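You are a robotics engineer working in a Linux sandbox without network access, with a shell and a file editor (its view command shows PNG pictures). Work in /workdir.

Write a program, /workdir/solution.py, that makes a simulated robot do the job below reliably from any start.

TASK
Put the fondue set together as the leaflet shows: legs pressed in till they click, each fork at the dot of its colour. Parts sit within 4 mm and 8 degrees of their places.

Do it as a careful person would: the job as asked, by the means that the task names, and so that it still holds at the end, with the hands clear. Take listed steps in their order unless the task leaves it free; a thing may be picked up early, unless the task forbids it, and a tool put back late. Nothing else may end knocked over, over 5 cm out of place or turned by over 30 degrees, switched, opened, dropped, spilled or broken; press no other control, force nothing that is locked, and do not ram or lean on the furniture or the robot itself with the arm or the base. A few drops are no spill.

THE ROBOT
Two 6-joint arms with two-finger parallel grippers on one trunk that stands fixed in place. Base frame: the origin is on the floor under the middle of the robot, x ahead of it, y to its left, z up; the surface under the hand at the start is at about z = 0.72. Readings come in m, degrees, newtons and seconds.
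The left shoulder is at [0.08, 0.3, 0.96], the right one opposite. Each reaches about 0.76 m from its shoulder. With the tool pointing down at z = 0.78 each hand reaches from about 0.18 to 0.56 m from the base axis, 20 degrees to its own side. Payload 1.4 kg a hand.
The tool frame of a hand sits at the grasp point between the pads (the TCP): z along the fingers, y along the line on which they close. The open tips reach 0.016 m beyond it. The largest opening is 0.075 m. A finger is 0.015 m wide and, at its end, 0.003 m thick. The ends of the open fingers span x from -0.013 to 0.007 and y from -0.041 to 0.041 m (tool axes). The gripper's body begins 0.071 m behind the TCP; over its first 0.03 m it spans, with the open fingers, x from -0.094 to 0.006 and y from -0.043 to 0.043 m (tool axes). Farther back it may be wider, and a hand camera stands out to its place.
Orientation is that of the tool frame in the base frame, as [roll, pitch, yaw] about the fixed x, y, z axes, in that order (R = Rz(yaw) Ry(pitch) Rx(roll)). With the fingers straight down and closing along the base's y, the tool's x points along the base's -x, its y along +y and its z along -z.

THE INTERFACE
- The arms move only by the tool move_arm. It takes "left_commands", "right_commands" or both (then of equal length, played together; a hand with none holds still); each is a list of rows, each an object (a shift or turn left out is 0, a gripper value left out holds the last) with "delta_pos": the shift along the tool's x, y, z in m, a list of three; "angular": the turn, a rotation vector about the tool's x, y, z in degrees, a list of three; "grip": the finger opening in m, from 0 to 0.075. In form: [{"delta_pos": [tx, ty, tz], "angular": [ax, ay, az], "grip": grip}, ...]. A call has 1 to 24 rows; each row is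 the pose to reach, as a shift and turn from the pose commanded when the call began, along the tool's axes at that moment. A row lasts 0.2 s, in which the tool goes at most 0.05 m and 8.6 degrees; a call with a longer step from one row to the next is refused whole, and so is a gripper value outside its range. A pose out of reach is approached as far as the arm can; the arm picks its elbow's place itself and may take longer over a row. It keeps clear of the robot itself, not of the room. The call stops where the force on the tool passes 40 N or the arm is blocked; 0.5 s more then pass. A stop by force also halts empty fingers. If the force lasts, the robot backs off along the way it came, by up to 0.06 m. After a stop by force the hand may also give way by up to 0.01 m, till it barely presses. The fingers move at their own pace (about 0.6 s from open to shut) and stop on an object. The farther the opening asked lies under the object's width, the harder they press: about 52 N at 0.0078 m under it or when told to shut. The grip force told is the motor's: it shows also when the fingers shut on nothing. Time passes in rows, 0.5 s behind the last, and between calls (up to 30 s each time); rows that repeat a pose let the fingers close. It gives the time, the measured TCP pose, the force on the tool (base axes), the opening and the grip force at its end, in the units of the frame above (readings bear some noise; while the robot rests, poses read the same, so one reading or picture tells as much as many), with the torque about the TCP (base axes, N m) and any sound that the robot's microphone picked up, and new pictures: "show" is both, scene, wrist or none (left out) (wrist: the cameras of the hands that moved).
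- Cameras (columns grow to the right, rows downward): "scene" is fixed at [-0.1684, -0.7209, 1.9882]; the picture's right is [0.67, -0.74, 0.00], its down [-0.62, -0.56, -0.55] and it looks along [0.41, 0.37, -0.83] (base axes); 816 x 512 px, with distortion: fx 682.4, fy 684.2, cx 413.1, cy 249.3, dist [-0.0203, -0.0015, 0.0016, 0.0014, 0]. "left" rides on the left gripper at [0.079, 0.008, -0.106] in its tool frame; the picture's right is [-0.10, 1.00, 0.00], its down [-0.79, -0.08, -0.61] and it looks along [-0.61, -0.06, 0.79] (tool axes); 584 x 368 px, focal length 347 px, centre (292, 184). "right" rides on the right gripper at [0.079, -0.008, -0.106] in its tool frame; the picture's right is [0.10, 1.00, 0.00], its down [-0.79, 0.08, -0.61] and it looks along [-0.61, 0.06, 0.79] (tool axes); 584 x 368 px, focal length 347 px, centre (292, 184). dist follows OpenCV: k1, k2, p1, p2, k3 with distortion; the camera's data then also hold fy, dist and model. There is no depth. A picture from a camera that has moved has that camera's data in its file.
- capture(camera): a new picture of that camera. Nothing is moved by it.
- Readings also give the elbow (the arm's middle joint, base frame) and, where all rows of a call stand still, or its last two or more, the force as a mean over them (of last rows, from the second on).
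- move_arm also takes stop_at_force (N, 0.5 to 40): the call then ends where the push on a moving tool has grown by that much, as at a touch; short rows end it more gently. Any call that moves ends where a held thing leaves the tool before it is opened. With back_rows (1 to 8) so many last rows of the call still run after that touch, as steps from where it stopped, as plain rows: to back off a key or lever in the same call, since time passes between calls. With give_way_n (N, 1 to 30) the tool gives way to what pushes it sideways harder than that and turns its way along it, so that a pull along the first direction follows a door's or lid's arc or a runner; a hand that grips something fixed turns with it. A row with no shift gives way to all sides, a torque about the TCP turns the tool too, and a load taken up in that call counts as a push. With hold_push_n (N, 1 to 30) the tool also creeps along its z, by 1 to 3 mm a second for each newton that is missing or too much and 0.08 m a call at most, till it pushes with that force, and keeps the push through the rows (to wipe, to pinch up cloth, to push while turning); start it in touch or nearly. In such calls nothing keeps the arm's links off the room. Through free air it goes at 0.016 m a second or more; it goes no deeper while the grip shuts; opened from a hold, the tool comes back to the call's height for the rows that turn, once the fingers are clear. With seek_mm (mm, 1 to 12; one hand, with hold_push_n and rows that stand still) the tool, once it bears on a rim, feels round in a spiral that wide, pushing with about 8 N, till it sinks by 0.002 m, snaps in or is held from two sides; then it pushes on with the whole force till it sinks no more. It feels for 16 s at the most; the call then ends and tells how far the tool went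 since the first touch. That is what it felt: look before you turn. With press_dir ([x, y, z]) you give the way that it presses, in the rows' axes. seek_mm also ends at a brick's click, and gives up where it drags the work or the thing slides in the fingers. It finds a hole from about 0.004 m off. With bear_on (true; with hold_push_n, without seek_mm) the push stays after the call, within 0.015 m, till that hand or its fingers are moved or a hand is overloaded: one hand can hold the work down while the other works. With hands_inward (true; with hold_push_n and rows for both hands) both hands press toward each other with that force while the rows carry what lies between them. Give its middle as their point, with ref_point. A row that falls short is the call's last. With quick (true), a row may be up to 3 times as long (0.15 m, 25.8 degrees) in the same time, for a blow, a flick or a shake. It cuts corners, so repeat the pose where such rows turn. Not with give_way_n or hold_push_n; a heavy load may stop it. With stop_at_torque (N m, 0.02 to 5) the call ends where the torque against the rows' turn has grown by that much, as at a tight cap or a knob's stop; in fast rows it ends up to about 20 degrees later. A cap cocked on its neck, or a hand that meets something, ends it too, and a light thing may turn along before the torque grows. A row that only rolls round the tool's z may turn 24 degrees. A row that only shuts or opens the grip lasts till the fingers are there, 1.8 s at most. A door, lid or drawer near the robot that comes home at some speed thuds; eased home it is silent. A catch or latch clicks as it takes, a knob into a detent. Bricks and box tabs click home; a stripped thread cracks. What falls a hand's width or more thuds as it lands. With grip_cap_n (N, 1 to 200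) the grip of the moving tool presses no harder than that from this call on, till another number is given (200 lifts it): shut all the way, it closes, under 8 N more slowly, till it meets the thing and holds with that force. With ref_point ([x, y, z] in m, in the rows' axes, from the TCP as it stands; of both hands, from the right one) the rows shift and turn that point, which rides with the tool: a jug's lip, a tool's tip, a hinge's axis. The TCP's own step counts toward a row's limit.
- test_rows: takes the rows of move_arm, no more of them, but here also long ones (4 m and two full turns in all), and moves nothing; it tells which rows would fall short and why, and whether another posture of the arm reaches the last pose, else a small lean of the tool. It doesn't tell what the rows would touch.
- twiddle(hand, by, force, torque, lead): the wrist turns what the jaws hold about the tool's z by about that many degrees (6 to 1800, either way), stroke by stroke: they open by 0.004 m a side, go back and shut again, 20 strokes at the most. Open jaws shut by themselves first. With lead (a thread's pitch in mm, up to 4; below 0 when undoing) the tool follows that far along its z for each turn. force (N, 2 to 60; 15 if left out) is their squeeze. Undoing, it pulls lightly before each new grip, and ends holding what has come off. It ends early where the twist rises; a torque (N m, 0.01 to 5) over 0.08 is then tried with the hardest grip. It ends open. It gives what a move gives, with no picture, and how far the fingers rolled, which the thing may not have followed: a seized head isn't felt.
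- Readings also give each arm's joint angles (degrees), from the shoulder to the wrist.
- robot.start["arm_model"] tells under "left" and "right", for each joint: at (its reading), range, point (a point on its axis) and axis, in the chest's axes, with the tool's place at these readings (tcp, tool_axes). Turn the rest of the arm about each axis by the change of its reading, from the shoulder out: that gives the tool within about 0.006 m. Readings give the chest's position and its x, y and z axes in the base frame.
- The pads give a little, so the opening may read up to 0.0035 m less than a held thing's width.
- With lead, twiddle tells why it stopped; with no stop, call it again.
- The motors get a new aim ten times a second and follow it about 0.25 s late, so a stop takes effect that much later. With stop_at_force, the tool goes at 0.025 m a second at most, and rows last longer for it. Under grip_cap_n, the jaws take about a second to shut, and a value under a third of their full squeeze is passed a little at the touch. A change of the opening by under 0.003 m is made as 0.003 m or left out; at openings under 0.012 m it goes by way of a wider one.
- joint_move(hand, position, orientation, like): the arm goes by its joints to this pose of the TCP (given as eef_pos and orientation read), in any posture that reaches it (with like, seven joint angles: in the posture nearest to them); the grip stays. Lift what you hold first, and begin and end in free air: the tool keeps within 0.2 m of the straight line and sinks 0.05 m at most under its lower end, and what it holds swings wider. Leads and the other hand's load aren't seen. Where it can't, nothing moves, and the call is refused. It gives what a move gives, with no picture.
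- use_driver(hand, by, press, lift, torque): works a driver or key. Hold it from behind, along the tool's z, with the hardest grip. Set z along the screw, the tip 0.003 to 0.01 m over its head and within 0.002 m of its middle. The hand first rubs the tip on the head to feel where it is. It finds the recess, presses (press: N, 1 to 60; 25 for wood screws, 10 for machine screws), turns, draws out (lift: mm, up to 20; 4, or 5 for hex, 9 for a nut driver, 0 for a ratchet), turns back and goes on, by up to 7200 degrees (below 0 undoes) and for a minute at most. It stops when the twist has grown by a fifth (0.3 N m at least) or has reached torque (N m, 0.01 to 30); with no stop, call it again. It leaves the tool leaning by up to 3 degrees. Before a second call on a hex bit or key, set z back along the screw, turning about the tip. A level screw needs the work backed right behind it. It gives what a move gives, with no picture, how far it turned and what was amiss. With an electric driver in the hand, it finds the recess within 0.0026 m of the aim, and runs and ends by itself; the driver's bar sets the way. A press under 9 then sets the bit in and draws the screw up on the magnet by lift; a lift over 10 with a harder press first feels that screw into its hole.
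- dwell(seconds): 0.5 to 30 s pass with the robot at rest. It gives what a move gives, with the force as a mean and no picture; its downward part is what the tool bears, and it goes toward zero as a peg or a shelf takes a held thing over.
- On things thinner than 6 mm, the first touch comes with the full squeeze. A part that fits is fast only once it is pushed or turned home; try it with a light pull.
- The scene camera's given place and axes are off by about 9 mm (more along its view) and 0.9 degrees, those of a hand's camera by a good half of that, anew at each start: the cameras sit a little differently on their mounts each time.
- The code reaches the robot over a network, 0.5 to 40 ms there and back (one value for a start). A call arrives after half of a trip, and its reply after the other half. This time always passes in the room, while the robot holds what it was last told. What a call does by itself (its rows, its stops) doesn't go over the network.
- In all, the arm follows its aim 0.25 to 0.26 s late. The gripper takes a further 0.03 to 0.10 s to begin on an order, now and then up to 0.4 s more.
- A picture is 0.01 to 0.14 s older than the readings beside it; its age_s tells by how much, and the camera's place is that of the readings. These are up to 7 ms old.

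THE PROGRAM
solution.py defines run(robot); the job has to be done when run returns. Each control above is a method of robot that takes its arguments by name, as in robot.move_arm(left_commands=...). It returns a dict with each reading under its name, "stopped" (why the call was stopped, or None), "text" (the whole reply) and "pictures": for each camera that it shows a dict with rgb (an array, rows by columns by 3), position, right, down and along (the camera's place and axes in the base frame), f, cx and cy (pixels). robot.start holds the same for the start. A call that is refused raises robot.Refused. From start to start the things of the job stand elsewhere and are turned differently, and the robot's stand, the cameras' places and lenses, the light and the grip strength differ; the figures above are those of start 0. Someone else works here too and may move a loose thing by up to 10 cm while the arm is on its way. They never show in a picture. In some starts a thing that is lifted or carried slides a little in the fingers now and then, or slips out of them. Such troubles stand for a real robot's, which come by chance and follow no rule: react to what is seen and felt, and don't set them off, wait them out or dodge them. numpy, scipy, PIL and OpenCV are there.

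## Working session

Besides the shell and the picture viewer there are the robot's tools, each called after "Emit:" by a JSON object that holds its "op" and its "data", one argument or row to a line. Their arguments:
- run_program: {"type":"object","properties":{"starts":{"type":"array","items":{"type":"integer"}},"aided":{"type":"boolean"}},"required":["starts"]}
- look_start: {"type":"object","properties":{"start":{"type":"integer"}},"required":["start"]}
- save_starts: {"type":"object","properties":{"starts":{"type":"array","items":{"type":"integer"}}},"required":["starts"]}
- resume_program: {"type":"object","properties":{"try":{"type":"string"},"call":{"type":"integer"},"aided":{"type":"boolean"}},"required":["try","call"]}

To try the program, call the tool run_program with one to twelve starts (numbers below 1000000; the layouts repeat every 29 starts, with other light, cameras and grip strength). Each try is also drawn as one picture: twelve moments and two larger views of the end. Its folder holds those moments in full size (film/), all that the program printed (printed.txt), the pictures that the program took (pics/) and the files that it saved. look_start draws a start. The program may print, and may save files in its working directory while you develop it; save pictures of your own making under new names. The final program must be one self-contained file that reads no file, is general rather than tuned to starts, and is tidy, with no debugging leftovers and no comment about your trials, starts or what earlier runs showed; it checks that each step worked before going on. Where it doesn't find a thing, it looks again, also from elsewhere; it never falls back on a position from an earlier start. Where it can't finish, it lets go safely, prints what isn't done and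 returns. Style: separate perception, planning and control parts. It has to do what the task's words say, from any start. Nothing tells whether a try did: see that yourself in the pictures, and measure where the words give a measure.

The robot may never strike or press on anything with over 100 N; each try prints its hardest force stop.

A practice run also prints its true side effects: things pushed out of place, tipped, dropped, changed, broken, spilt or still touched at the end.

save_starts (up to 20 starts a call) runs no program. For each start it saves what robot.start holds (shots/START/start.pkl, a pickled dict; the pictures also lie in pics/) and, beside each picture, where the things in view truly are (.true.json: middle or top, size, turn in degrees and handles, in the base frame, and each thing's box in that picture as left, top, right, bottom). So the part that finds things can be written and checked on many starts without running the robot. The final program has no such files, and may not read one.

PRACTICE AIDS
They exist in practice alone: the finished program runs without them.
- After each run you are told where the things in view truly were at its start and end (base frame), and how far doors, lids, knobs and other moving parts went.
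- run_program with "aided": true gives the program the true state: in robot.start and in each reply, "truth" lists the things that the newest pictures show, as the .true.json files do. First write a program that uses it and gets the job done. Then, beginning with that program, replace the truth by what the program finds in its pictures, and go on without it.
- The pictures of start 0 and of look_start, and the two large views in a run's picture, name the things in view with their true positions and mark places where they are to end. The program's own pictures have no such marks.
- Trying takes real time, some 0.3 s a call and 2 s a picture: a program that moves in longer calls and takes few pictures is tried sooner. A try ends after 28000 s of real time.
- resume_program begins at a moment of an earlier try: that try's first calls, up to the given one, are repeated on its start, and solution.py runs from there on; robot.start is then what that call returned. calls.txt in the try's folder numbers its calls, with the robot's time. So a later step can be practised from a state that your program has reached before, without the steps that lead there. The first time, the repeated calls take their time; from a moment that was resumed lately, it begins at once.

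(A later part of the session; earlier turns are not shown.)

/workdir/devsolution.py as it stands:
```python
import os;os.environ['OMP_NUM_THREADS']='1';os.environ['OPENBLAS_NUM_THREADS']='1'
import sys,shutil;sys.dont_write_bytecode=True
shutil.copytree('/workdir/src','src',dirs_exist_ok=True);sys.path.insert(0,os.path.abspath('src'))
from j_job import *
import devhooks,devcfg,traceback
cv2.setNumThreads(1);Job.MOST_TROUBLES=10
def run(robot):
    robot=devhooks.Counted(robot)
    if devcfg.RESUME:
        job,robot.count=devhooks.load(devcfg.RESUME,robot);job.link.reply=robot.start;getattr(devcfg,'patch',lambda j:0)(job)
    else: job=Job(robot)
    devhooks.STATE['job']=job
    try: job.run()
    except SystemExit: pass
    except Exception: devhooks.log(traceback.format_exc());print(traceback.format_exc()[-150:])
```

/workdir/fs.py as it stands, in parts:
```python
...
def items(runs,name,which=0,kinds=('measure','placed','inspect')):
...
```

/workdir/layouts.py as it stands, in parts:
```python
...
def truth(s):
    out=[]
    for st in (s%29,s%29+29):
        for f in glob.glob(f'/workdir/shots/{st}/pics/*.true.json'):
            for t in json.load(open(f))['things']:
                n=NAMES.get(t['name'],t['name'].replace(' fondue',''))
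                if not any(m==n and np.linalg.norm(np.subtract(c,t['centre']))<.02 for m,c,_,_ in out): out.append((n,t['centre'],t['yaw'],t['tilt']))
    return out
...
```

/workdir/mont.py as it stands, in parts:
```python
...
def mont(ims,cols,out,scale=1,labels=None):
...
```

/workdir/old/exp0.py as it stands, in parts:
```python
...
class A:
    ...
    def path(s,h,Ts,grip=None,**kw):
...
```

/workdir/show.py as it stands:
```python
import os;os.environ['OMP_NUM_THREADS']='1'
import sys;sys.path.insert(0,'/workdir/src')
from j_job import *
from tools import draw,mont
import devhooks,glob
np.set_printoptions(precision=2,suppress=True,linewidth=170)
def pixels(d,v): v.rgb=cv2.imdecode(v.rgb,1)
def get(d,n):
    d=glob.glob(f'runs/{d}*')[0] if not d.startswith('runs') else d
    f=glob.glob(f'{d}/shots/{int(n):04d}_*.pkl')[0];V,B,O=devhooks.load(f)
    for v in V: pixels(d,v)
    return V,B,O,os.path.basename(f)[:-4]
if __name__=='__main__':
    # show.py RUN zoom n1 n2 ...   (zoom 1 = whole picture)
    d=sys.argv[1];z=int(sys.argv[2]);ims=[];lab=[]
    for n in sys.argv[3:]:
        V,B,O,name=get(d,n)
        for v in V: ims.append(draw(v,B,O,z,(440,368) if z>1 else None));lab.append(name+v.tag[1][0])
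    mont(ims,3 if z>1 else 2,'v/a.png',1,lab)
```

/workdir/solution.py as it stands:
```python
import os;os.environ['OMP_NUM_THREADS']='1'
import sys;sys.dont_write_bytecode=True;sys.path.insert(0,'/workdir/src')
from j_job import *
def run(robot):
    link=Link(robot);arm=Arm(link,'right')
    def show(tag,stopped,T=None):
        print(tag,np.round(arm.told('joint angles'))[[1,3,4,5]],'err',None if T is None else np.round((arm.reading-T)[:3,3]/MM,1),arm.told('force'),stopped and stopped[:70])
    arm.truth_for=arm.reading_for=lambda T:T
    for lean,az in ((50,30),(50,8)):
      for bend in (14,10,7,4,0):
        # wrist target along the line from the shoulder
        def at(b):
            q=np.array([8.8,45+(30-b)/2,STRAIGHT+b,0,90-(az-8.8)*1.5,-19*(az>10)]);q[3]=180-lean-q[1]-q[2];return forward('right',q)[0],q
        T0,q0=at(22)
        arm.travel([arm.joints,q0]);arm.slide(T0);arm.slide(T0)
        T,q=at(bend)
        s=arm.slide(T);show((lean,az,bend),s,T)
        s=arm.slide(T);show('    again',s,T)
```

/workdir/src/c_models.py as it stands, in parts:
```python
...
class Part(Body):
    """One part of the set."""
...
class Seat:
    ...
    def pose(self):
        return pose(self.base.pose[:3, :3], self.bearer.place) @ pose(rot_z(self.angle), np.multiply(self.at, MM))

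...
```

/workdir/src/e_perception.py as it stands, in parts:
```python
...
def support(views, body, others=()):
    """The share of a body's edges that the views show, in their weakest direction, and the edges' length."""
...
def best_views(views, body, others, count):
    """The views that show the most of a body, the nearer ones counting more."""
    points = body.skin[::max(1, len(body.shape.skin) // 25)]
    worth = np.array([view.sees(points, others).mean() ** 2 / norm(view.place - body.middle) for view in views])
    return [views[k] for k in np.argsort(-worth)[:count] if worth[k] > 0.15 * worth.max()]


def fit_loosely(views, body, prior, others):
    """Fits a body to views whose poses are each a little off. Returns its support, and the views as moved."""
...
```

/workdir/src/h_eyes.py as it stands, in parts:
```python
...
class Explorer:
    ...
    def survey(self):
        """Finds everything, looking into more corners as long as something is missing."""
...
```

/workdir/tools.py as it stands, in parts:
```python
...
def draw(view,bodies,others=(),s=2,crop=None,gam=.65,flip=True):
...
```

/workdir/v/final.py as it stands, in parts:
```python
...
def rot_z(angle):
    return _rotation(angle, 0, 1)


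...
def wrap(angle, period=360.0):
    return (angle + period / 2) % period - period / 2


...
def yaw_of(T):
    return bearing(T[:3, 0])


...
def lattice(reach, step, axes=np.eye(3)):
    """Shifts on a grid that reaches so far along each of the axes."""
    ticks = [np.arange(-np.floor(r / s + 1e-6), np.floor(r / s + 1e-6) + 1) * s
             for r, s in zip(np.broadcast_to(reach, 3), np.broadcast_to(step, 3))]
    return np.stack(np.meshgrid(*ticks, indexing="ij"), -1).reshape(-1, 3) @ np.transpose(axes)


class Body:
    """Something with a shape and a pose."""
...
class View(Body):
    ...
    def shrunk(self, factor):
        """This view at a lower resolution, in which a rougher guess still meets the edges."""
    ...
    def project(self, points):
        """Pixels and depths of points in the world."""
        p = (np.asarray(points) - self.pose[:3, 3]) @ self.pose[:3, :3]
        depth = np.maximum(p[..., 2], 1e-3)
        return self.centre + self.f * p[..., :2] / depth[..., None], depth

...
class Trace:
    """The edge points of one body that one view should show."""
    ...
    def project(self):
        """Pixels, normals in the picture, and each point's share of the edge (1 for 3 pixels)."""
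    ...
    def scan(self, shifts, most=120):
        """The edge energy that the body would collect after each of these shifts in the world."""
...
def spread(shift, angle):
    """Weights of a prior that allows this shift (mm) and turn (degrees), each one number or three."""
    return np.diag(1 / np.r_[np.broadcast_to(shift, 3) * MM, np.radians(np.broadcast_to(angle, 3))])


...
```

```bash
cd /workdir && cp devsolution.py solution.py; cat layouts.py sim.py; ls shots | tr '\n' ' '
```

```text
import json,glob,numpy as np
NAMES={'fondue base':'base','fondue burner':'burner','fuel tin':'tin','burner cover':'cover','flame snuffer':'snuffer','pot ring':'ring','fondue pot':'pot','splash guard':'guard','sauce cup':'cup'}
def truth(s):
    out=[]
    for st in (s%29,s%29+29):
        for f in glob.glob(f'/workdir/shots/{st}/pics/*.true.json'):
            for t in json.load(open(f))['things']:
                n=NAMES.get(t['name'],t['name'].replace(' fondue',''))
                if not any(m==n and np.linalg.norm(np.subtract(c,t['centre']))<.02 for m,c,_,_ in out): out.append((n,t['centre'],t['yaw'],t['tilt']))
    return out
if __name__=='__main__':
    for s in range(29):
        T=truth(s);f=lambda t:f"{t[1][0]*1000:.0f},{t[1][1]*1000:.0f}"+(f"/{t[3]}" if t[3] else '')
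        fk=[t for t in T if t[0]=='orange fork']
        print(s,'rack',f(fk[0]) if fk else '?',' '.join(t[0][:3]+' '+f(t)+(f'@{t[2]+90:.0f}' if t[0] in('base','pot','ring') and t[2]!=-90 else '') for t in sorted(T,key=lambda t:t[0]) if 'fork' not in t[0]))
import os;os.environ['OMP_NUM_THREADS']='1'
import sys,time;sys.path.insert(0,'/workdir/src')
from j_job import *
from layouts import truth
np.set_printoptions(precision=3,suppress=True,linewidth=170)
class Rob:
    def __init__(s):
        s.start={}
        for side in SIDES:
            out=-30*SIGN[side];T=pose(attitude(out,20),SHOULDER[side]+heading(out)*.3+UP*.07)
            s.start.update({side+'_eef_pos':T[:3,3],side+'_orientation':Rotation.from_matrix(T[:3,:3]).as_euler('xyz',degrees=True),side+'_finger_gap':.075})
def world(s):
    j=Job(Rob());sc=j.scene;T=truth(s)
    o=[t for t in T if t[0]=='orange fork'][0][1];sc.rack=Body(RACK_SHAPE,pose(p=(o[0]+.09,o[1]-.003,MAT)),'rack')
    for n,c,yaw,tilt in T:
        if n=='base': sc.base=Body(BASE,pose(rot_z(yaw+90),(c[0],c[1],MAT)),'base')
        elif 'fork' not in n:
            k=KINDS[n];R=rot_z(yaw-90 if n=='pot' else yaw+90)
            if tilt: R=rot_y(tilt if c[0]>.4 else -tilt)@R
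            m=k.shape.bounds.mean(0) if n!='ring' else [0,0,.006]
            sc.parts.append(Part(k,pose(R,np.array(c)-R@m)))
    for x,y in ((.45,.2),(.55,.2)):
        if len(sc.named('cup'))<4: sc.parts.append(Part(KINDS['cup'],pose(p=(x,y,MAT))))
    if not sc.named('snuffer'): sc.parts.append(Part(KINDS['snuffer'],pose(p=(.28,-.27,MAT))))
    H=sc.rack.pose@pose(p=HOLDERS_AT);sc.holders=[Body(HOLDER,H@T,'holder') for T in HOLDERS_IN_ROW]
    sc.parts+=[Part(KINDS['leg'],h.pose) for h in sc.holders]+[Part(KINDS['fork'],sc.rack.pose@T) for T in FORKS_IN_RACK]
    sc.leaflet=Body(LEAFLET,sc.rack.pose@pose(p=(.32,.16,TABLE-MAT)),'leaflet')
    return j
def simulate(j):
    sc=j.scene;out=[]
    def fetch(plan):
        part,tr=plan()
        if not tr: raise Trouble('no way '+part.name)
        j.arms[tr.side].part=part;j.last=tr;return tr
    def set_down(arm,places): out.append(f'park {arm.part.name} {j.last.cost:.1f}/{j.last.grip.cost:.1f} w{j.last.grip.width*1000:.0f} l{180-tilt_of(j.last.take.tool):.0f} {(places[0][:2,3]*1000).round()}');arm.part.pose=places[0];arm.part=None
    def deliver(arm,seat):
        if j.last.cost>2.2: out.append(f'{arm.part.name} {j.last.cost:.1f}/{j.last.grip.cost:.1f} w{j.last.grip.width*1000:.0f} l{180-tilt_of(j.last.take.tool):.0f}')
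        arm.part.pose,arm.part.seat=seat.pose,seat;arm.part=None
    def drag(arm,hold,way): out.append(f'haul {(way[:2]*1000).round()} by {(hold[:3,3]*1000).round()} {180-tilt_of(hold):.0f}');sc.move_base(shifted(sc.base.pose,way))
    def colours(seats):
        for seat,k in zip(seats,[2,4,1,5,0,3]): seat.wants=sc.named('fork')[k]
    j.fetch,j.set_down,j.deliver,j.drag_base,j.read_colours,j.check,j.relocate_base=fetch,set_down,deliver,drag,colours,lambda:setattr(j,'is_checked',True),lambda:0
    import j_job;j_job.log=lambda *a:0
    try:
        for _ in range(90):
            if not j.step(): break
        else: out.append('LOOP')
    except Trouble as e: out.append(f'FAIL {e}')
    return ' | '.join(out)+f' {(j.dragged*1000).round()}'
if __name__=='__main__':
  for s in map(int,sys.argv[1:]):
    t=time.time();r=simulate(world(s));print(s,f'{time.time()-t:.0f}s',r,flush=True)
0 1 10 11 12 13 14 15 16 17 18 19 2 20 21 22 23 24 25 26 27 28 29 3 30 31 32 33 34 35 36 37 38 39 4 5 6 7 8 9 
```

```bash
cd /workdir && python3 - <<'E'
from layouts import *
import collections
rows=collections.defaultdict(list)
for s in range(29):
    T=truth(s);b=[t for t in T if t[0]=='base'][0]
    for n,c,yaw,tilt in T:
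        if 'fork' in n or n=='base': continue
        d=min(np.hypot(c[0]-.06,c[1]-y) for y in (.3,-.3))
        rows[n].append((round(d*1000),s,round(c[0]*1000),round(c[1]*1000),tilt))
for n,r in rows.items(): print(n,sorted(r)[::-1][:12])
print([(s,[ (round(t[1][0]*1000),round(t[1][1]*1000),t[2]+90) for t in truth(s) if t[0]=='base'][0]) for s in range(29)])
E
```

```text
burner [(688, 19, 714, -87, 0), (685, 25, 694, -40, 0), (665, 14, 685, -73, 0), (647, 12, 671, -88, 0), (643, 10, 646, -36, 0), (638, 7, 665, -98, 0), (631, 26, 652, -81, 0), (628, 28, 682, -214, 13), (628, 24, 688, -282, 11), (623, 23, 681, -256, 13), (594, 2, 625, -116, 14), (580, 20, 640, -299, 11)]
tin [(473, 19, 436, -587, 0), (388, 3, 448, -316, 0), (303, 15, 361, -262, 0), (290, 23, 350, -310, 0), (267, 26, 244, -107, 22), (262, 28, 318, -255, 0), (254, 24, 293, -200, 20), (251, 4, 311, -308, 0), (249, 5, 309, -314, 0), (240, 17, 300, -310, 0), (239, 25, 298, -317, 0), (236, 21, 296, -293, 0)]
cover [(673, 3, 682, -43, 0), (539, 15, 575, -140, 14), (538, 1, 590, -393, 10), (498, 4, 557, -334, 0), (462, 28, 520, -260, 0), (462, 24, 520, -260, 0), (460, 23, 520, -310, 0), (449, 19, 509, -300, 0), (414, 16, 470, -360, 0), (410, 25, 470, -310, 0), (410, 20, 470, -310, 0), (410, 17, 470, -310, 0)]
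snuffer [(460, 1, 371, -639, 0), (414, 7, 360, -586, 0), (372, 24, 430, -260, 0), (370, 23, 430, -310, 0), (359, 19, 419, -300, 0), (335, 28, 393, -262, 0), (320, 25, 380, -310, 0), (320, 20, 380, -310, 0), (320, 17, 380, -310, 0), (319, 26, 379, -308, 0), (313, 4, 373, -308, 0), (307, 8, 367, -314, 0)]
ring [(355, 23, 392, -425, 0), (340, 24, 392, -375, 0), (332, 16, 342, -475, 0), (317, 26, 353, -421, 0), (316, 28, 360, -399, 0), (308, 25, 342, -425, 0), (308, 17, 342, -425, 0), (308, 14, 342, -425, 0), (308, 10, 342, -425, 0), (308, 5, 342, -425, 0), (306, 19, 344, -414, 0), (306, 2, 341, -422, 0)]
pot [(438, 23, 497, 322, 0), (392, 3, 449, 346, 0), (373, 16, 433, 309, 8), (363, 4, 423, 298, 0), (361, 19, 419, 265, 0), (349, 25, 409, 303, 0), (343, 17, 403, 296, 0), (337, 26, 397, 299, 0), (335, 21, 395, 293, 0), (328, 24, 388, 307, 0), (325, 5, 380, 354, 0), (320, 14, 377, 255, 0)]
guard [(548, 4, 584, -462, 0), (526, 23, 570, -430, 0), (516, 28, 570, -380, 0), (516, 24, 570, -380, 0), (512, 19, 558, -421, 0), (504, 27, 544, -441, 0), (501, 21, 545, -427, 0), (494, 16, 520, -480, 0), (492, 22, 543, -394, 0), (492, 11, 535, -427, 0), (478, 25, 520, -430, 0), (478, 20, 520, -430, 0)]
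cup [(736, 24, 738, 13, 0), (731, 23, 779, 167, 0), (708, 27, 748, 132, 0), (704, 16, 753, 174, 0), (695, 18, 711, -57, 0), (695, 12, 722, 88, 0), (688, 15, 707, 65, 0), (684, 4, 707, -78, 0), (680, 18, 690, 44, 0), (678, 8, 737, 268, 0), (677, 21, 731, 209, 0), (667, 20, 712, 161, 0)]
[(0, (385, -110, 0.0)), (1, (385, -160, 0.0)), (2, (430, -106, 1.0)), (3, (435, -110, 0.0)), (4, (426, -108, 1.0)), (5, (435, -110, 0.0)), (6, (385, -35, 1.0)), (7, (385, -110, 0.0)), (8, (424, -115, -1.0)), (9, (387, -120, 0.0)), (10, (435, -110, 0.0)), (11, (385, -160, 0.0)), (12, (385, -110, 0.0)), (13, (385, -60, 0.0)), (14, (435, -110, 0.0)), (15, (385, -60, 0.0)), (16, (435, -160, 0.0)), (17, (435, -110, 0.0)), (18, (431, -123, -1.0)), (19, (475, -100, 0.0)), (20, (435, -110, 0.0)), (21, (430, -92, 0.0)), (22, (378, -70, 1.0)), (23, (449, -95, -84.0)), (24, (485, -60, 0.0)), (25, (435, -110, 0.0)), (26, (434, -108, 0.0)), (27, (385, -60, 0.0)), (28, (485, -60, 0.0))]
```

```bash
cd /workdir && ./lg 026_start110 '==== (cup|haul|burner)|Trouble|DOUBT|MET|ELBOW|BASE|FOUND|set down|drag|released' 150; echo;  ./lg 026_start111 '==== (cup|haul|burner)|Trouble|DOUBT|MET|ELBOW|BASE|FOUND|set down|drag|released' 150
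```

```text
[48] ==== burner right 1.18 from [677.9,-257.5,726.9] lean 34.67 grip [-6.5,0.0,24.2] open 71.80
[51] ==== burner right 1.11 from [680.7,-256.6,726.3] lean 36.42 grip [-6.5,0.0,24.2] open 71.80
[326] ==== cup left 0.04 from [338.6,265.4,729.3] lean 10.83 grip [-5.1,0.0,35.3] open 73.00
[364] ==== cup right 0.32 from [494.0,123.4,729.4] lean 31.07 grip [-3.9,0.0,35.3] open 73.00
[384] DOUBT right
[385] DOUBT left
[385] Trouble the base is not where it was
[395] BASE moved [7.4,9.4,0.0] -3.48 at [456.4,-86.3,729.0] -86.89
[416] ==== cup left 0.16 from [635.8,138.8,729.4] lean 31.05 grip [-3.9,0.0,35.3] open 73.00
[448] ==== cup left 3.24 from [778.8,166.7,720.4] lean 45.96 grip [-31.3,-4.0,35.0] open 26.00
[459] Trouble the cup slipped out of the fingers
[466] FOUND cup 0.79 [783.3,157.7,721.3] 0.78
[466] ==== cup left 3.72 from [783.3,157.7,721.3] lean 55.75 grip [-32.3,-4.0,32.6] open 26.00

[48] ==== burner right 1.06 from [689.8,-283.4,725.0] lean 38.94 grip [-6.5,0.0,24.2] open 71.80
[194] ==== haul [-71.4,-23.8,0.0] ('right', array([-55.7936582 , -61.48414223,  37.56280192]), np.float64(25.0))
[203] drag [-13.7,-5.4,1.1] [5.5,1.7,-2.2] None
[204] drag [-42.5,-16.5,1.3] [5.3,2.3,-4.5] None
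[205] drag [-67.3,-24.2,1.1] [5.6,1.8,-3.6] None
[207] dragged [6.0,-3.0,0.3] [-1.1,-1.5,0.2] 20.50
[208] released [-1.1,0.4,-0.0] [-0.1,-1.1,-0.7]
[216] BASE moved [-2.9,1.5,0.0] 2.43 at [419.4,-87.9,729.0] 0.85
[216] ==== cup left 2.90 from [739.5,13.4,721.0] lean 47.45 grip [-31.3,4.0,35.0] open 26.00
[227] set down cup [519.8,182.1,729.0] 0.00
[238] ==== haul [56.1,25.3,0.0] ('right', array([-55.7936582 , -61.48414223,  37.56280192]), np.float64(25.0))
[246] drag [2.5,0.2,0.6] [-6.9,-2.4,1.4] None
[247] drag [23.6,8.1,2.9] [-3.7,-3.4,-7.0] None
[248] drag [48.3,20.0,10.0] [-3.8,-2.7,-8.9] None
[249] drag [54.5,24.3,14.4] [-4.7,-3.9,-9.0] None
[251] dragged [-2.6,-2.7,17.0] [3.7,2.4,-11.2] 20.30
[252] released [5.9,6.1,21.5] [1.9,-0.5,-1.4]
[260] BASE moved [-10.7,5.4,0.0] 7.57 at [461.3,-60.9,729.0] 8.29
[391] ==== cup right 0.05 from [317.3,138.6,729.1] lean 10.24 grip [-5.1,0.0,35.3] open 73.00
[424] ==== cup left 0.04 from [400.7,154.2,729.3] lean 20.86 grip [-4.4,0.0,35.5] open 73.00
[457] ==== cup left 0.23 from [654.4,135.8,729.7] lean 31.94 grip [-3.9,0.0,35.3] open 73.00
[496] ==== cup left 0.10 from [521.0,181.0,731.1] lean 10.53 grip [-5.1,0.0,35.3] open 73.00
[592] Trouble the fork did not stay in its place
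[600] FOUND fork 0.73 [586.1,45.2,868.0] 0.78
[1141] Trouble the pot did not stay in its place
[1182] FOUND pot 0.50 [448.4,-63.9,836.9] 0.21
[1315] Trouble the snuffer is nowhere to be seen
[1354] FOUND snuffer 0.60 [492.2,-175.5,750.6] 23.87
[1372] FOUND pot 0.65 [420.4,-756.3,728.4] 13.22
[1372] Trouble there is no way to take the snuffer
[1373] Trouble there is no way to take the snuffer
[1374] Trouble there is no way to take the snuffer
[1375] Trouble there is no way to take the snuffer
```

```bash
cd /workdir && ./lg 026_start110 '.' 150 | awk -F'[][]' '$2>=448 && $2<=490 && $2+0==$2' | grep -v finding; ./rw 026_start110 455 460 left; ./rw 026_start110 473 479 left;./lg 026_start111 '.' 150 | awk -F'[][]' '$2>=580 && $2<=601 && $2+0==$2'; python3 show.py 026_start110 1 456 
```

```text
[448] CHECKPOINT placed cpu 177 t 719
[448] ==== cup left 3.24 from [778.8,166.7,720.4] lean 45.96 grip [-31.3,-4.0,35.0] open 26.00
[453] inspect cup 0.74 moved [-0.8,1.6,0.3] tilt 0.40
[455] inspect cup 0.76 moved [0.1,1.2,-0.1] tilt 0.28
[457] at grip [0.8,-0.0,0.0] [-1.2,-0.3,0.1]
[458] gap 4.40 6.00 52.30 [3.2,-0.2,-0.3]
[459] Trouble the cup slipped out of the fingers
[460] CHECKPOINT trouble cpu 178 t 738
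[466] FOUND cup 0.79 [783.3,157.7,721.3] 0.78
[466] ==== cup left 3.72 from [783.3,157.7,721.3] lean 55.75 grip [-32.3,-4.0,32.6] open 26.00
[470] inspect cup 0.76 moved [-1.2,0.7,-0.9] tilt 0.42
[474] inspect cup 0.77 moved [0.2,2.5,0.0] tilt 0.32
[475] at grip [-0.0,-0.1,0.5] [-4.3,0.3,0.4]
[476] gap 2.40 6.00 52.00 [0.5,-0.4,0.3]
[478] measure 1 0.78 slid [5.7,1.0,7.8] [0.6,3.7,-0.7]
[484] measure 2 0.75 slid [0.3,0.0,0.1] [-0.0,0.3,-0.1]
[484] hover [-4.1,-0.3,17.0] tilt 0.63 yaw 0.30
456 {}[(l,4)]None [0.75,0.1683,0.7585] [-7.2,1.1,1.2] 0.0262
457 {}[(l,1)]None [0.7498,0.1679,0.7586] [-1.2,-0.3,0.1] 0.0262
458 {}[(l,1)]None [0.7495,0.1678,0.7578] [3.2,-0.2,-0.3] 0.0044
459 {}[(l,4)]stoppedinrow4(lefthand):theheldthingleftthetool;the [0.7476,0.1684,0.7803] [3.2,-0.4,-1.2] 0.0
460 econds:0.5}[]None [0.7474,0.1682,0.7796] [0.3,0.6,-0.4] 0.0
473 {}[(l,5)]None [0.7459,0.1617,0.7618] [-5.6,0.5,2.2] 0.026
475 {}[(l,4)]None [0.7514,0.1625,0.7571] [-4.3,0.3,0.4] 0.026
476 {}[(l,1)]None [0.7505,0.162,0.7563] [0.5,-0.4,0.3] 0.0024
477 {}[(l,5)]None [0.748,0.1611,0.7792] [4.3,-1.2,-2.4] 0.0024
479 {}[(l,10)]None [0.6195,0.097,0.8515] [2.4,-0.2,-2.6] 0.0024
[580] sunk [2.1,0.0,49.4] tilt 0.24 [0.5,1.6,0.8]
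[582] sunk [-0.5,1.7,24.1] tilt 0.45 [1.0,0.6,0.1]
[584] sunk [1.3,1.3,-1.9] tilt 0.08 [-0.3,-0.1,4.0]
[586] measure 2 0.68 slid [1.1,0.1,-0.9] [-0.1,0.6,0.0]
[586] down [0.8,-0.6,-2.3] tilt 0.52
[592] PLACED fork 0.64 [4.1,-0.2,1.0] tilt 0.26 yaw 30.00
[592] Trouble the fork did not stay in its place
[593] CHECKPOINT trouble cpu 196 t 912
[600]   finding 0.73 [586.1,45.2,868.0] 0.78
[600] FOUND fork 0.73 [586.1,45.2,868.0] 0.78
[600] ==== fork left 0.18 from [586.1,45.2,868.0] lean 49.26 grip [-5.0,0.0,47.2] open 33.60Traceback (most recent call last):
  File "/workdir/show.py", line 17, in <module>
    V,B,O,name=get(d,n)
               ~~~^^^^^
  File "/workdir/show.py", line 10, in get
    f=glob.glob(f'{d}/shots/{int(n):04d}_*.pkl')[0];V,B,O=devhooks.load(f)
      ~~~~~~~~~~~~~~~~~~~~~~~~~~~~~~~~~~~~~~~~~~^^^
IndexError: list index out of range
```

```bash
cd /workdir && cat src/d_edges.py | sed -n 1,206p
```

```text
from a_geometry import *

# =============================================================================
# Perception: fitting shapes to the edges in pictures
# =============================================================================

EDGE_STRENGTH = 0.045     # relative brightness change per pixel at which an edge counts half
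SLOPE_UNIT = 1 / 8192
DIRECTIONS = 12


class View(Body):
    """One picture, with the camera's pose and the bodies that may block its sight."""

    def __init__(self, picture, T, screens=(), wood=np.zeros(3)):
        super().__init__(None, T, "camera")
        self.rgb = np.ascontiguousarray(picture["rgb"])
        self.f = picture["f"]
        self.centre = np.array([picture["cx"], picture["cy"]]) - 0.5
        self.size = np.array(self.rgb.shape[1::-1])
        self.screens = list(screens)      # (shape, pose in the camera's frame, margin)
        self.wood = wood                  # the tint that the table has for this camera
        self.kept = {}                    # what has been worked out from the picture, shared with copies

    def shrunk(self, factor):
        """This view at a lower resolution, in which a rougher guess still meets the edges."""
        if factor not in self.kept:
            rgb = cv2.resize(self.rgb, None, fx=1 / factor, fy=1 / factor, interpolation=cv2.INTER_AREA)
            cx, cy = (self.centre + 0.5) / factor
            self.kept[factor] = View({"rgb": rgb, "f": self.f / factor, "cx": cx, "cy": cy}, self.pose, self.screens)
        self.kept[factor].pose, self.kept[factor].wood = self.pose, self.wood
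        return self.kept[factor]

    @property
    def slopes(self):
        """Relative gradients along x and y of the brightness and of two colour contrasts."""
        if "slopes" not in self.kept:
            image = cv2.GaussianBlur(self.rgb.astype(np.float32), (0, 0), 0.7)
            level = cv2.GaussianBlur(image, (0, 0), 3) + 14
            mix = np.array([[1 / 3, 1 / 3, 1 / 3], [0.8, 0, -0.8], [-0.75, 1.5, -0.75]], np.float32)
            self.kept["slopes"] = [cv2.transform(cv2.Sobel(image, -1, *order) / (8 * SLOPE_UNIT * level), mix)
                                   .astype(np.int16) for order in ((1, 0), (0, 1))]
        return self.kept["slopes"]

    @property
    def energy(self):
        """One map for each edge direction: high near such an edge, about zero in clutter."""
        if "energy" not in self.kept:
            gx, gy = (slope * np.float32(SLOPE_UNIT) for slope in self.slopes)
            xx, xy, yy = (gx * gx).sum(2), (gx * gy).sum(2), (gy * gy).sum(2)
            total = xx + yy + 1e-12
            strength = total / (total + EDGE_STRENGTH ** 2)
            maps = []
            for angle in np.pi * np.arange(DIRECTIONS) / DIRECTIONS:
                c, s = np.float32(np.cos(angle)), np.float32(np.sin(angle))
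                part = ((c * c * xx + 2 * c * s * xy + s * s * yy) / total) ** 2
                maps.append(cv2.GaussianBlur(part * part * strength, (0, 0), 1.3))
            maps = np.array(maps)
            self.kept["energy"] = np.pad(np.round(120 * (maps - maps.mean(0))).astype(np.int8), ((0, 0), (1, 1), (1, 1)))
        return self.kept["energy"]

    def project(self, points):
        """Pixels and depths of points in the world."""
        p = (np.asarray(points) - self.pose[:3, 3]) @ self.pose[:3, :3]
        depth = np.maximum(p[..., 2], 1e-3)
        return self.centre + self.f * p[..., :2] / depth[..., None], depth

    def inside(self, pixels, border=3):
        return np.all((pixels > border) & (pixels < self.size - 1 - border), axis=-1)

    def sees(self, points, bodies=()):
        """Which world points are in the picture, and hidden neither by a hand nor by the bodies."""
        pixels, depth = self.project(points)
        seen = self.inside(pixels) & (depth > 0.02)
        blockers = [(Body(shape, self.pose @ T), margin) for shape, T, margin in self.screens]
        rays = unit(points - self.place)
        for body, margin in blockers + [(body, -0.3 * MM) for body in bodies]:
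            middle, radius = body.middle - self.place, body.shape.radius + 2 * MM
            near = seen & (rays @ middle > (np.sqrt(middle @ middle - radius ** 2) if norm(middle) > radius else -np.inf))
            if near.any():
                back = inverse(body.pose)
                seen[near] = ~body.shape.hides(apply(back, self.place), apply(back, points[near]), margin)
        return seen

    def tints(self, points):
        """How much redder than blue, greener than purple and brighter than the table these points look."""
        columns, rows = np.clip(np.round(self.project(points)[0]).astype(int), 0, self.size - 1).T
        red, green, blue = np.log(self.rgb[rows, columns].T + 4.0)
        return np.c_[red - blue, green - (red + blue) / 2, (red + green + blue) / 3] - self.wood


def sample(image, pixels):
    return cv2.remap(image, pixels.astype(np.float32), None, cv2.INTER_LINEAR, borderMode=cv2.BORDER_REPLICATE)


class Trace:
    """The edge points of one body that one view should show."""

    def __init__(self, view, body, others=(), keep=None):
        self.view, self.body = view, body
        points, tangents, spacing = body.shape.outline(apply(inverse(body.pose), view.pose[:3, 3]))
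        seen = np.ones(len(points), bool) if keep is None else keep(points)
        seen[seen] = view.sees(apply(body.pose, points[seen]), [body, *(b for b in others if b is not body)])
        self.points, self.tangents, self.spacing = points[seen], tangents[seen], spacing[seen]
        pixels, _, share = self.project()
        cells = np.unique((pixels // 4) @ (1, 1000), return_inverse=True)[1]
        self.spacing = self.spacing / np.maximum(np.bincount(cells, share)[cells] / 1.9, 1)     # edges that coincide count once

    def __len__(self):
        return len(self.points)

    def project(self):
        """Pixels, normals in the picture, and each point's share of the edge (1 for 3 pixels)."""
        world = apply(self.body.pose, self.points)
        pixels = self.view.project(world)[0]
        along = self.view.project(world + self.tangents @ self.body.pose[:3, :3].T * 1e-4)[0] - pixels
        share = np.minimum(norm(along, axis=1) * self.spacing / 3e-4, 1.5)
        along = unit(along)
        return pixels, np.c_[-along[:, 1], along[:, 0]], share * self.view.inside(pixels)

    def match(self, reach):
        """For each point: how far off along its normal an edge lies, and how well that is supported."""
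        pixels, normals, share = self.project()
        stride = 0.5 if reach < 2.5 else 1.0
        steps = np.arange(-np.ceil(2.5 * reach + 1), np.ceil(2.5 * reach + 1) + 0.1, stride)
        line = pixels[:, None] + steps[:, None] * normals[:, None]
        across, change = np.c_[normals[:, 1], -normals[:, 0]][:, None], 0
        gx, gy = self.view.slopes
        for k in (-1.2, 0, 1.2):
            at = line + k * across
            change = change + sample(gx, at) * normals[:, None, :1] + sample(gy, at) * normals[:, None, 1:]
        size = norm(change, axis=2) * (SLOPE_UNIT / 3)
        before, here, after = size[:, :-2], size[:, 1:-1], size[:, 2:]
        bend = np.minimum(before - 2 * here + after, -1e-9)
        offsets = steps[1:-1] + stride * np.clip(0.5 * (before - after) / bend, -1, 1)
        strength = (here > before) * (here >= after) * here ** 2 / (here ** 2 + EDGE_STRENGTH ** 2)
        belief = strength * np.exp(-0.5 * (offsets / reach) ** 2)
        odds = belief ** 2
        offset = (odds * offsets).sum(1) / (odds.sum(1) + 1e-12)
        return offset, belief.max(1), normals, share

    def support(self, reach=1.0):
        """The length of edge that is found and that is expected, across each of six directions."""
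        if not len(self):
            return np.zeros((2, 6))
        _, belief, normals, share = self.match(reach)
        across = share[:, None] * (normals @ heading(np.arange(0, 180, 30.0))[:, :2].T) ** 2
        return np.array([belief @ across, across.sum(0)])

    def scan(self, shifts, most=120):
        """The edge energy that the body would collect after each of these shifts in the world."""
        _, normals, share = self.project()
        pick = slice(None, None, max(1, len(self) // most))
        bins = np.round(np.arctan2(normals[pick, 1], normals[pick, 0]) / np.pi * DIRECTIONS).astype(int) % DIRECTIONS
        view = self.view
        points = ((apply(self.body.pose, self.points[pick]) - view.pose[:3, 3]) @ view.pose[:3, :3]).astype(np.float32)
        x, y, z = (points[:, k] + (shifts @ view.pose[:3, k]).astype(np.float32)[:, None] for k in range(3))
        scale = np.float32(view.f) / np.maximum(z, np.float32(0.01))
        u, v = (np.clip(w * scale + np.float32(c + 1.5), 0, n + 1).astype(np.int32)
                for w, c, n in zip((x, y), view.centre, view.size))
        return view.energy[bins, v, u] @ share[pick].astype(np.float32) * (share.sum() / (120 * share[pick].sum() + 1e-9))

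    def equations(self, reach):
        """Weighted offsets and how they change with a step of the body and of the camera."""
        offset, belief, normals, share = self.match(reach)
        view, world = self.view, apply(self.body.pose, self.points)
        p = (world - view.pose[:3, 3]) @ view.pose[:3, :3]
        local = np.c_[normals, -(normals * p[:, :2]).sum(1) / p[:, 2]] * (view.f / p[:, 2:])
        g = local @ view.pose[:3, :3].T
        weight = np.sqrt(share * belief) / (0.6 + 0.7 * reach)
        of_body = np.c_[g, np.cross(world - self.body.pose[:3, 3], g)]
        of_camera = -np.c_[g, np.cross(world - view.pose[:3, 3], g)]
        return offset * weight, of_body * weight[:, None], of_camera * weight[:, None]


def spread(shift, angle):
    """Weights of a prior that allows this shift (mm) and turn (degrees), each one number or three."""
    return np.diag(1 / np.r_[np.broadcast_to(shift, 3) * MM, np.radians(np.broadcast_to(angle, 3))])


def fit(pairs, priors, others=(), reaches=(4, 2.5, 1.5, 1, 1)):
    """Moves the bodies and cameras that have a prior till the edges of (view, body) pairs match.

    priors maps each of them to (expected pose, weights). Returns each one's covariance.
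    """
    slot = {body: slice(6 * i, 6 * i + 6) for i, body in enumerate(priors)}
    for n, reach in enumerate(reaches):
        if n in (0, len(reaches) // 2):
            traces = [t for t in (Trace(*pair[:2], others, *pair[2:]) for pair in pairs) if len(t)]
        for _ in range(2):
            H, b = np.zeros((6 * len(slot),) * 2), np.zeros(6 * len(slot))
            for body, (expected, weights) in priors.items():
                H[slot[body], slot[body]] += weights.T @ weights
                b[slot[body]] += weights.T @ weights @ step_between(body.pose, expected)
            for trace in traces:
                offset, *slopes = trace.equations(reach)
                parts = [(slot[k], J) for k, J in zip((trace.body, trace.view), slopes) if k in slot]
                for i, J in parts:
                    b[i] += J.T @ offset
                    for j, K in parts:
                        H[i, j] += J.T @ K
            step = np.linalg.solve(H, b)
            for body, i in slot.items():
                body.pose = nudged(body.pose, step[i])
    covariance = np.linalg.inv(H)
    return {body: covariance[i, i] for body, i in slot.items()}
```

```bash
cd /workdir && cat > t2.py <<'E'
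from show import *
import time
def handle_scores(views,T,others):
    out=[]
    small=[v.shrunk(2) for v in views]
    for a in range(0,360,4):
        P=T@pose(rot_z(a));body=Body(HANDLE,P);pot=Body(KINDS['pot'].shape,P)
        tr=[t for t in (Trace(v,body,others) for v in small) if len(t)>5]
        old=sum(t.scan(lattice(0,1),60) for t in tr)[0]/np.sqrt(sum(t.project()[2].sum() for t in tr)+20) if tr else -9
        tr=[t for t in (Trace(v,body,[*others,pot]) for v in small) if len(t)>5]
        sh=lattice(0.004,0.002)
        new=sum(t.scan(sh,60).max() for t in tr)/np.sqrt(sum(t.project()[2].sum() for t in tr)+20) if tr else -9
        out.append((a,old,new))
    return np.array(out)
def top(s,c):
    o=[];s=s.copy()
    for _ in range(3):
        k=s[:,c].argmax();o.append(f'{s[k,0]:.0f}:{s[k,c]:.2f}');s[np.abs(wrap(s[:,0]-s[k,0]))<14,c]=-9
    return ' '.join(o)
V=[]
for n in (1151,1161,1182):
    v,B,O,name=get('026_start111',n);V+=[x for x in v if all(x.tag!=y.tag for y in V)]
pot=B[0];print(len(V),yaw_of(pot.pose))
T=pose(rot_z(164),pot.place);O=[o for o in O if o.name!='pot']
vs=best_views(V,Part(KINDS['pot'],T),O,10);print([v.tag for v in vs])
t=time.time();s=handle_scores(vs,T,O);print('old',top(s,1),'| new',top(s,2),time.time()-t)
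for d in sorted(glob.glob('runs/02[346]*')):
    f=glob.glob(d+'/shots/*survey.pkl')
    if not f: continue
    V,B,O,name=get(d,os.path.basename(f[0])[:4]);pot=[b for b in B if b.name=='pot']
    if not pot: continue
    O=[b for b in B if b.name!='pot'];vs=best_views(V,pot[0],O,10);s=handle_scores(vs,pot[0].pose,O)
    print(d,'old',top(s,1),'| new',top(s,2),'share %.2f'%fit_loosely(vs[:5],pot[0],spread(5,12),O)[0],'handle %.2f %.0f'%support(vs[:5],Body(HANDLE,pot[0].pose),[*O,pot[0]]),flush=True)
E
python3 t2.py
```

```text
13 123.37690228101292
[(1173, 'left'), (1156, 'left'), (1149, 'right'), (1161, 'right'), (1159, 'right'), (1154, 'left'), (1176, 'right'), (1147, 'right'), (1151, 'right')]
old 320:1.85 276:1.26 84:0.93 | new 324:3.19 8:2.15 280:1.88 3.8254711627960205
runs/023_start52 old 0:1.82 268:0.43 16:0.38 | new 0:2.40 268:1.14 288:0.85 share 0.63 handle 0.61 143
runs/023_start53 old 0:2.48 344:0.17 228:0.10 | new 0:2.97 344:0.51 16:0.47 share 0.80 handle 0.68 178
runs/023_start58 old 0:2.11 184:0.70 340:0.48 | new 0:2.51 84:1.13 180:0.83 share 0.76 handle 0.69 157
runs/023_start75 old 0:2.67 208:0.46 328:0.41 | new 0:3.18 344:0.77 328:0.75 share 0.75 handle 0.68 194
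runs/024_start59 old 0:2.75 344:1.05 16:0.87 | new 0:3.46 16:1.62 344:1.43 share 0.67 handle 0.69 158
runs/024_start77 old 0:2.81 344:0.63 16:0.62 | new 0:3.24 16:1.14 344:0.92 share 0.74 handle 0.73 149
runs/024_start81 old 0:2.05 16:0.42 272:0.35 | new 0:2.38 268:0.98 16:0.86 share 0.69 handle 0.65 154
runs/024_start82 old 0:2.78 340:0.67 16:0.23 | new 0:3.33 340:1.14 16:0.80 share 0.72 handle 0.57 144
runs/024_start86 old 0:2.95 344:0.66 88:0.37 | new 0:3.07 344:1.14 88:0.75 share 0.76 handle 0.73 239
runs/026_start106 old 0:2.62 344:0.48 16:0.42 | new 0:3.03 16:0.94 344:0.77 share 0.75 handle 0.74 137
runs/026_start110 old 0:2.12 16:0.38 268:0.38 | new 0:2.54 268:1.03 16:0.93 share 0.72 handle 0.66 156
runs/026_start111 old 0:2.72 344:0.51 16:0.22 | new 0:3.17 340:0.79 16:0.70 share 0.75 handle 0.74 198
runs/026_start115 old 0:2.84 344:0.68 96:0.21 | new 0:3.02 344:1.20 16:0.64 share 0.70 handle 0.61 217
runs/026_start88 old 0:2.82 16:1.09 344:0.81 | new 0:3.36 16:1.68 344:1.24 share 0.70 handle 0.72 81
```

```bash
cd /workdir && python3 - <<'E'
from show import *
V=[]
for n in (1151,1161,1182):
    v,B,O,name=get('026_start111',n);V+=[x for x in v if all(x.tag!=y.tag for y in V)]
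ims=[draw(v,B,O,1,None) for v in V if v.tag[0] in (1147,1149,1151,1154,1156,1159,1161,1173,1176)];lab=[str(v.tag) for v in V if v.tag[0] in (1147,1149,1151,1154,1156,1159,1161,1173,1176)]
v,B,O,name=get('026_start111',1186);ims.append(draw(v[0],B,O,1,None));lab.append(name)
mont(ims,3,'v/a.png',.7,lab)
E
```

```text
(no output)
```

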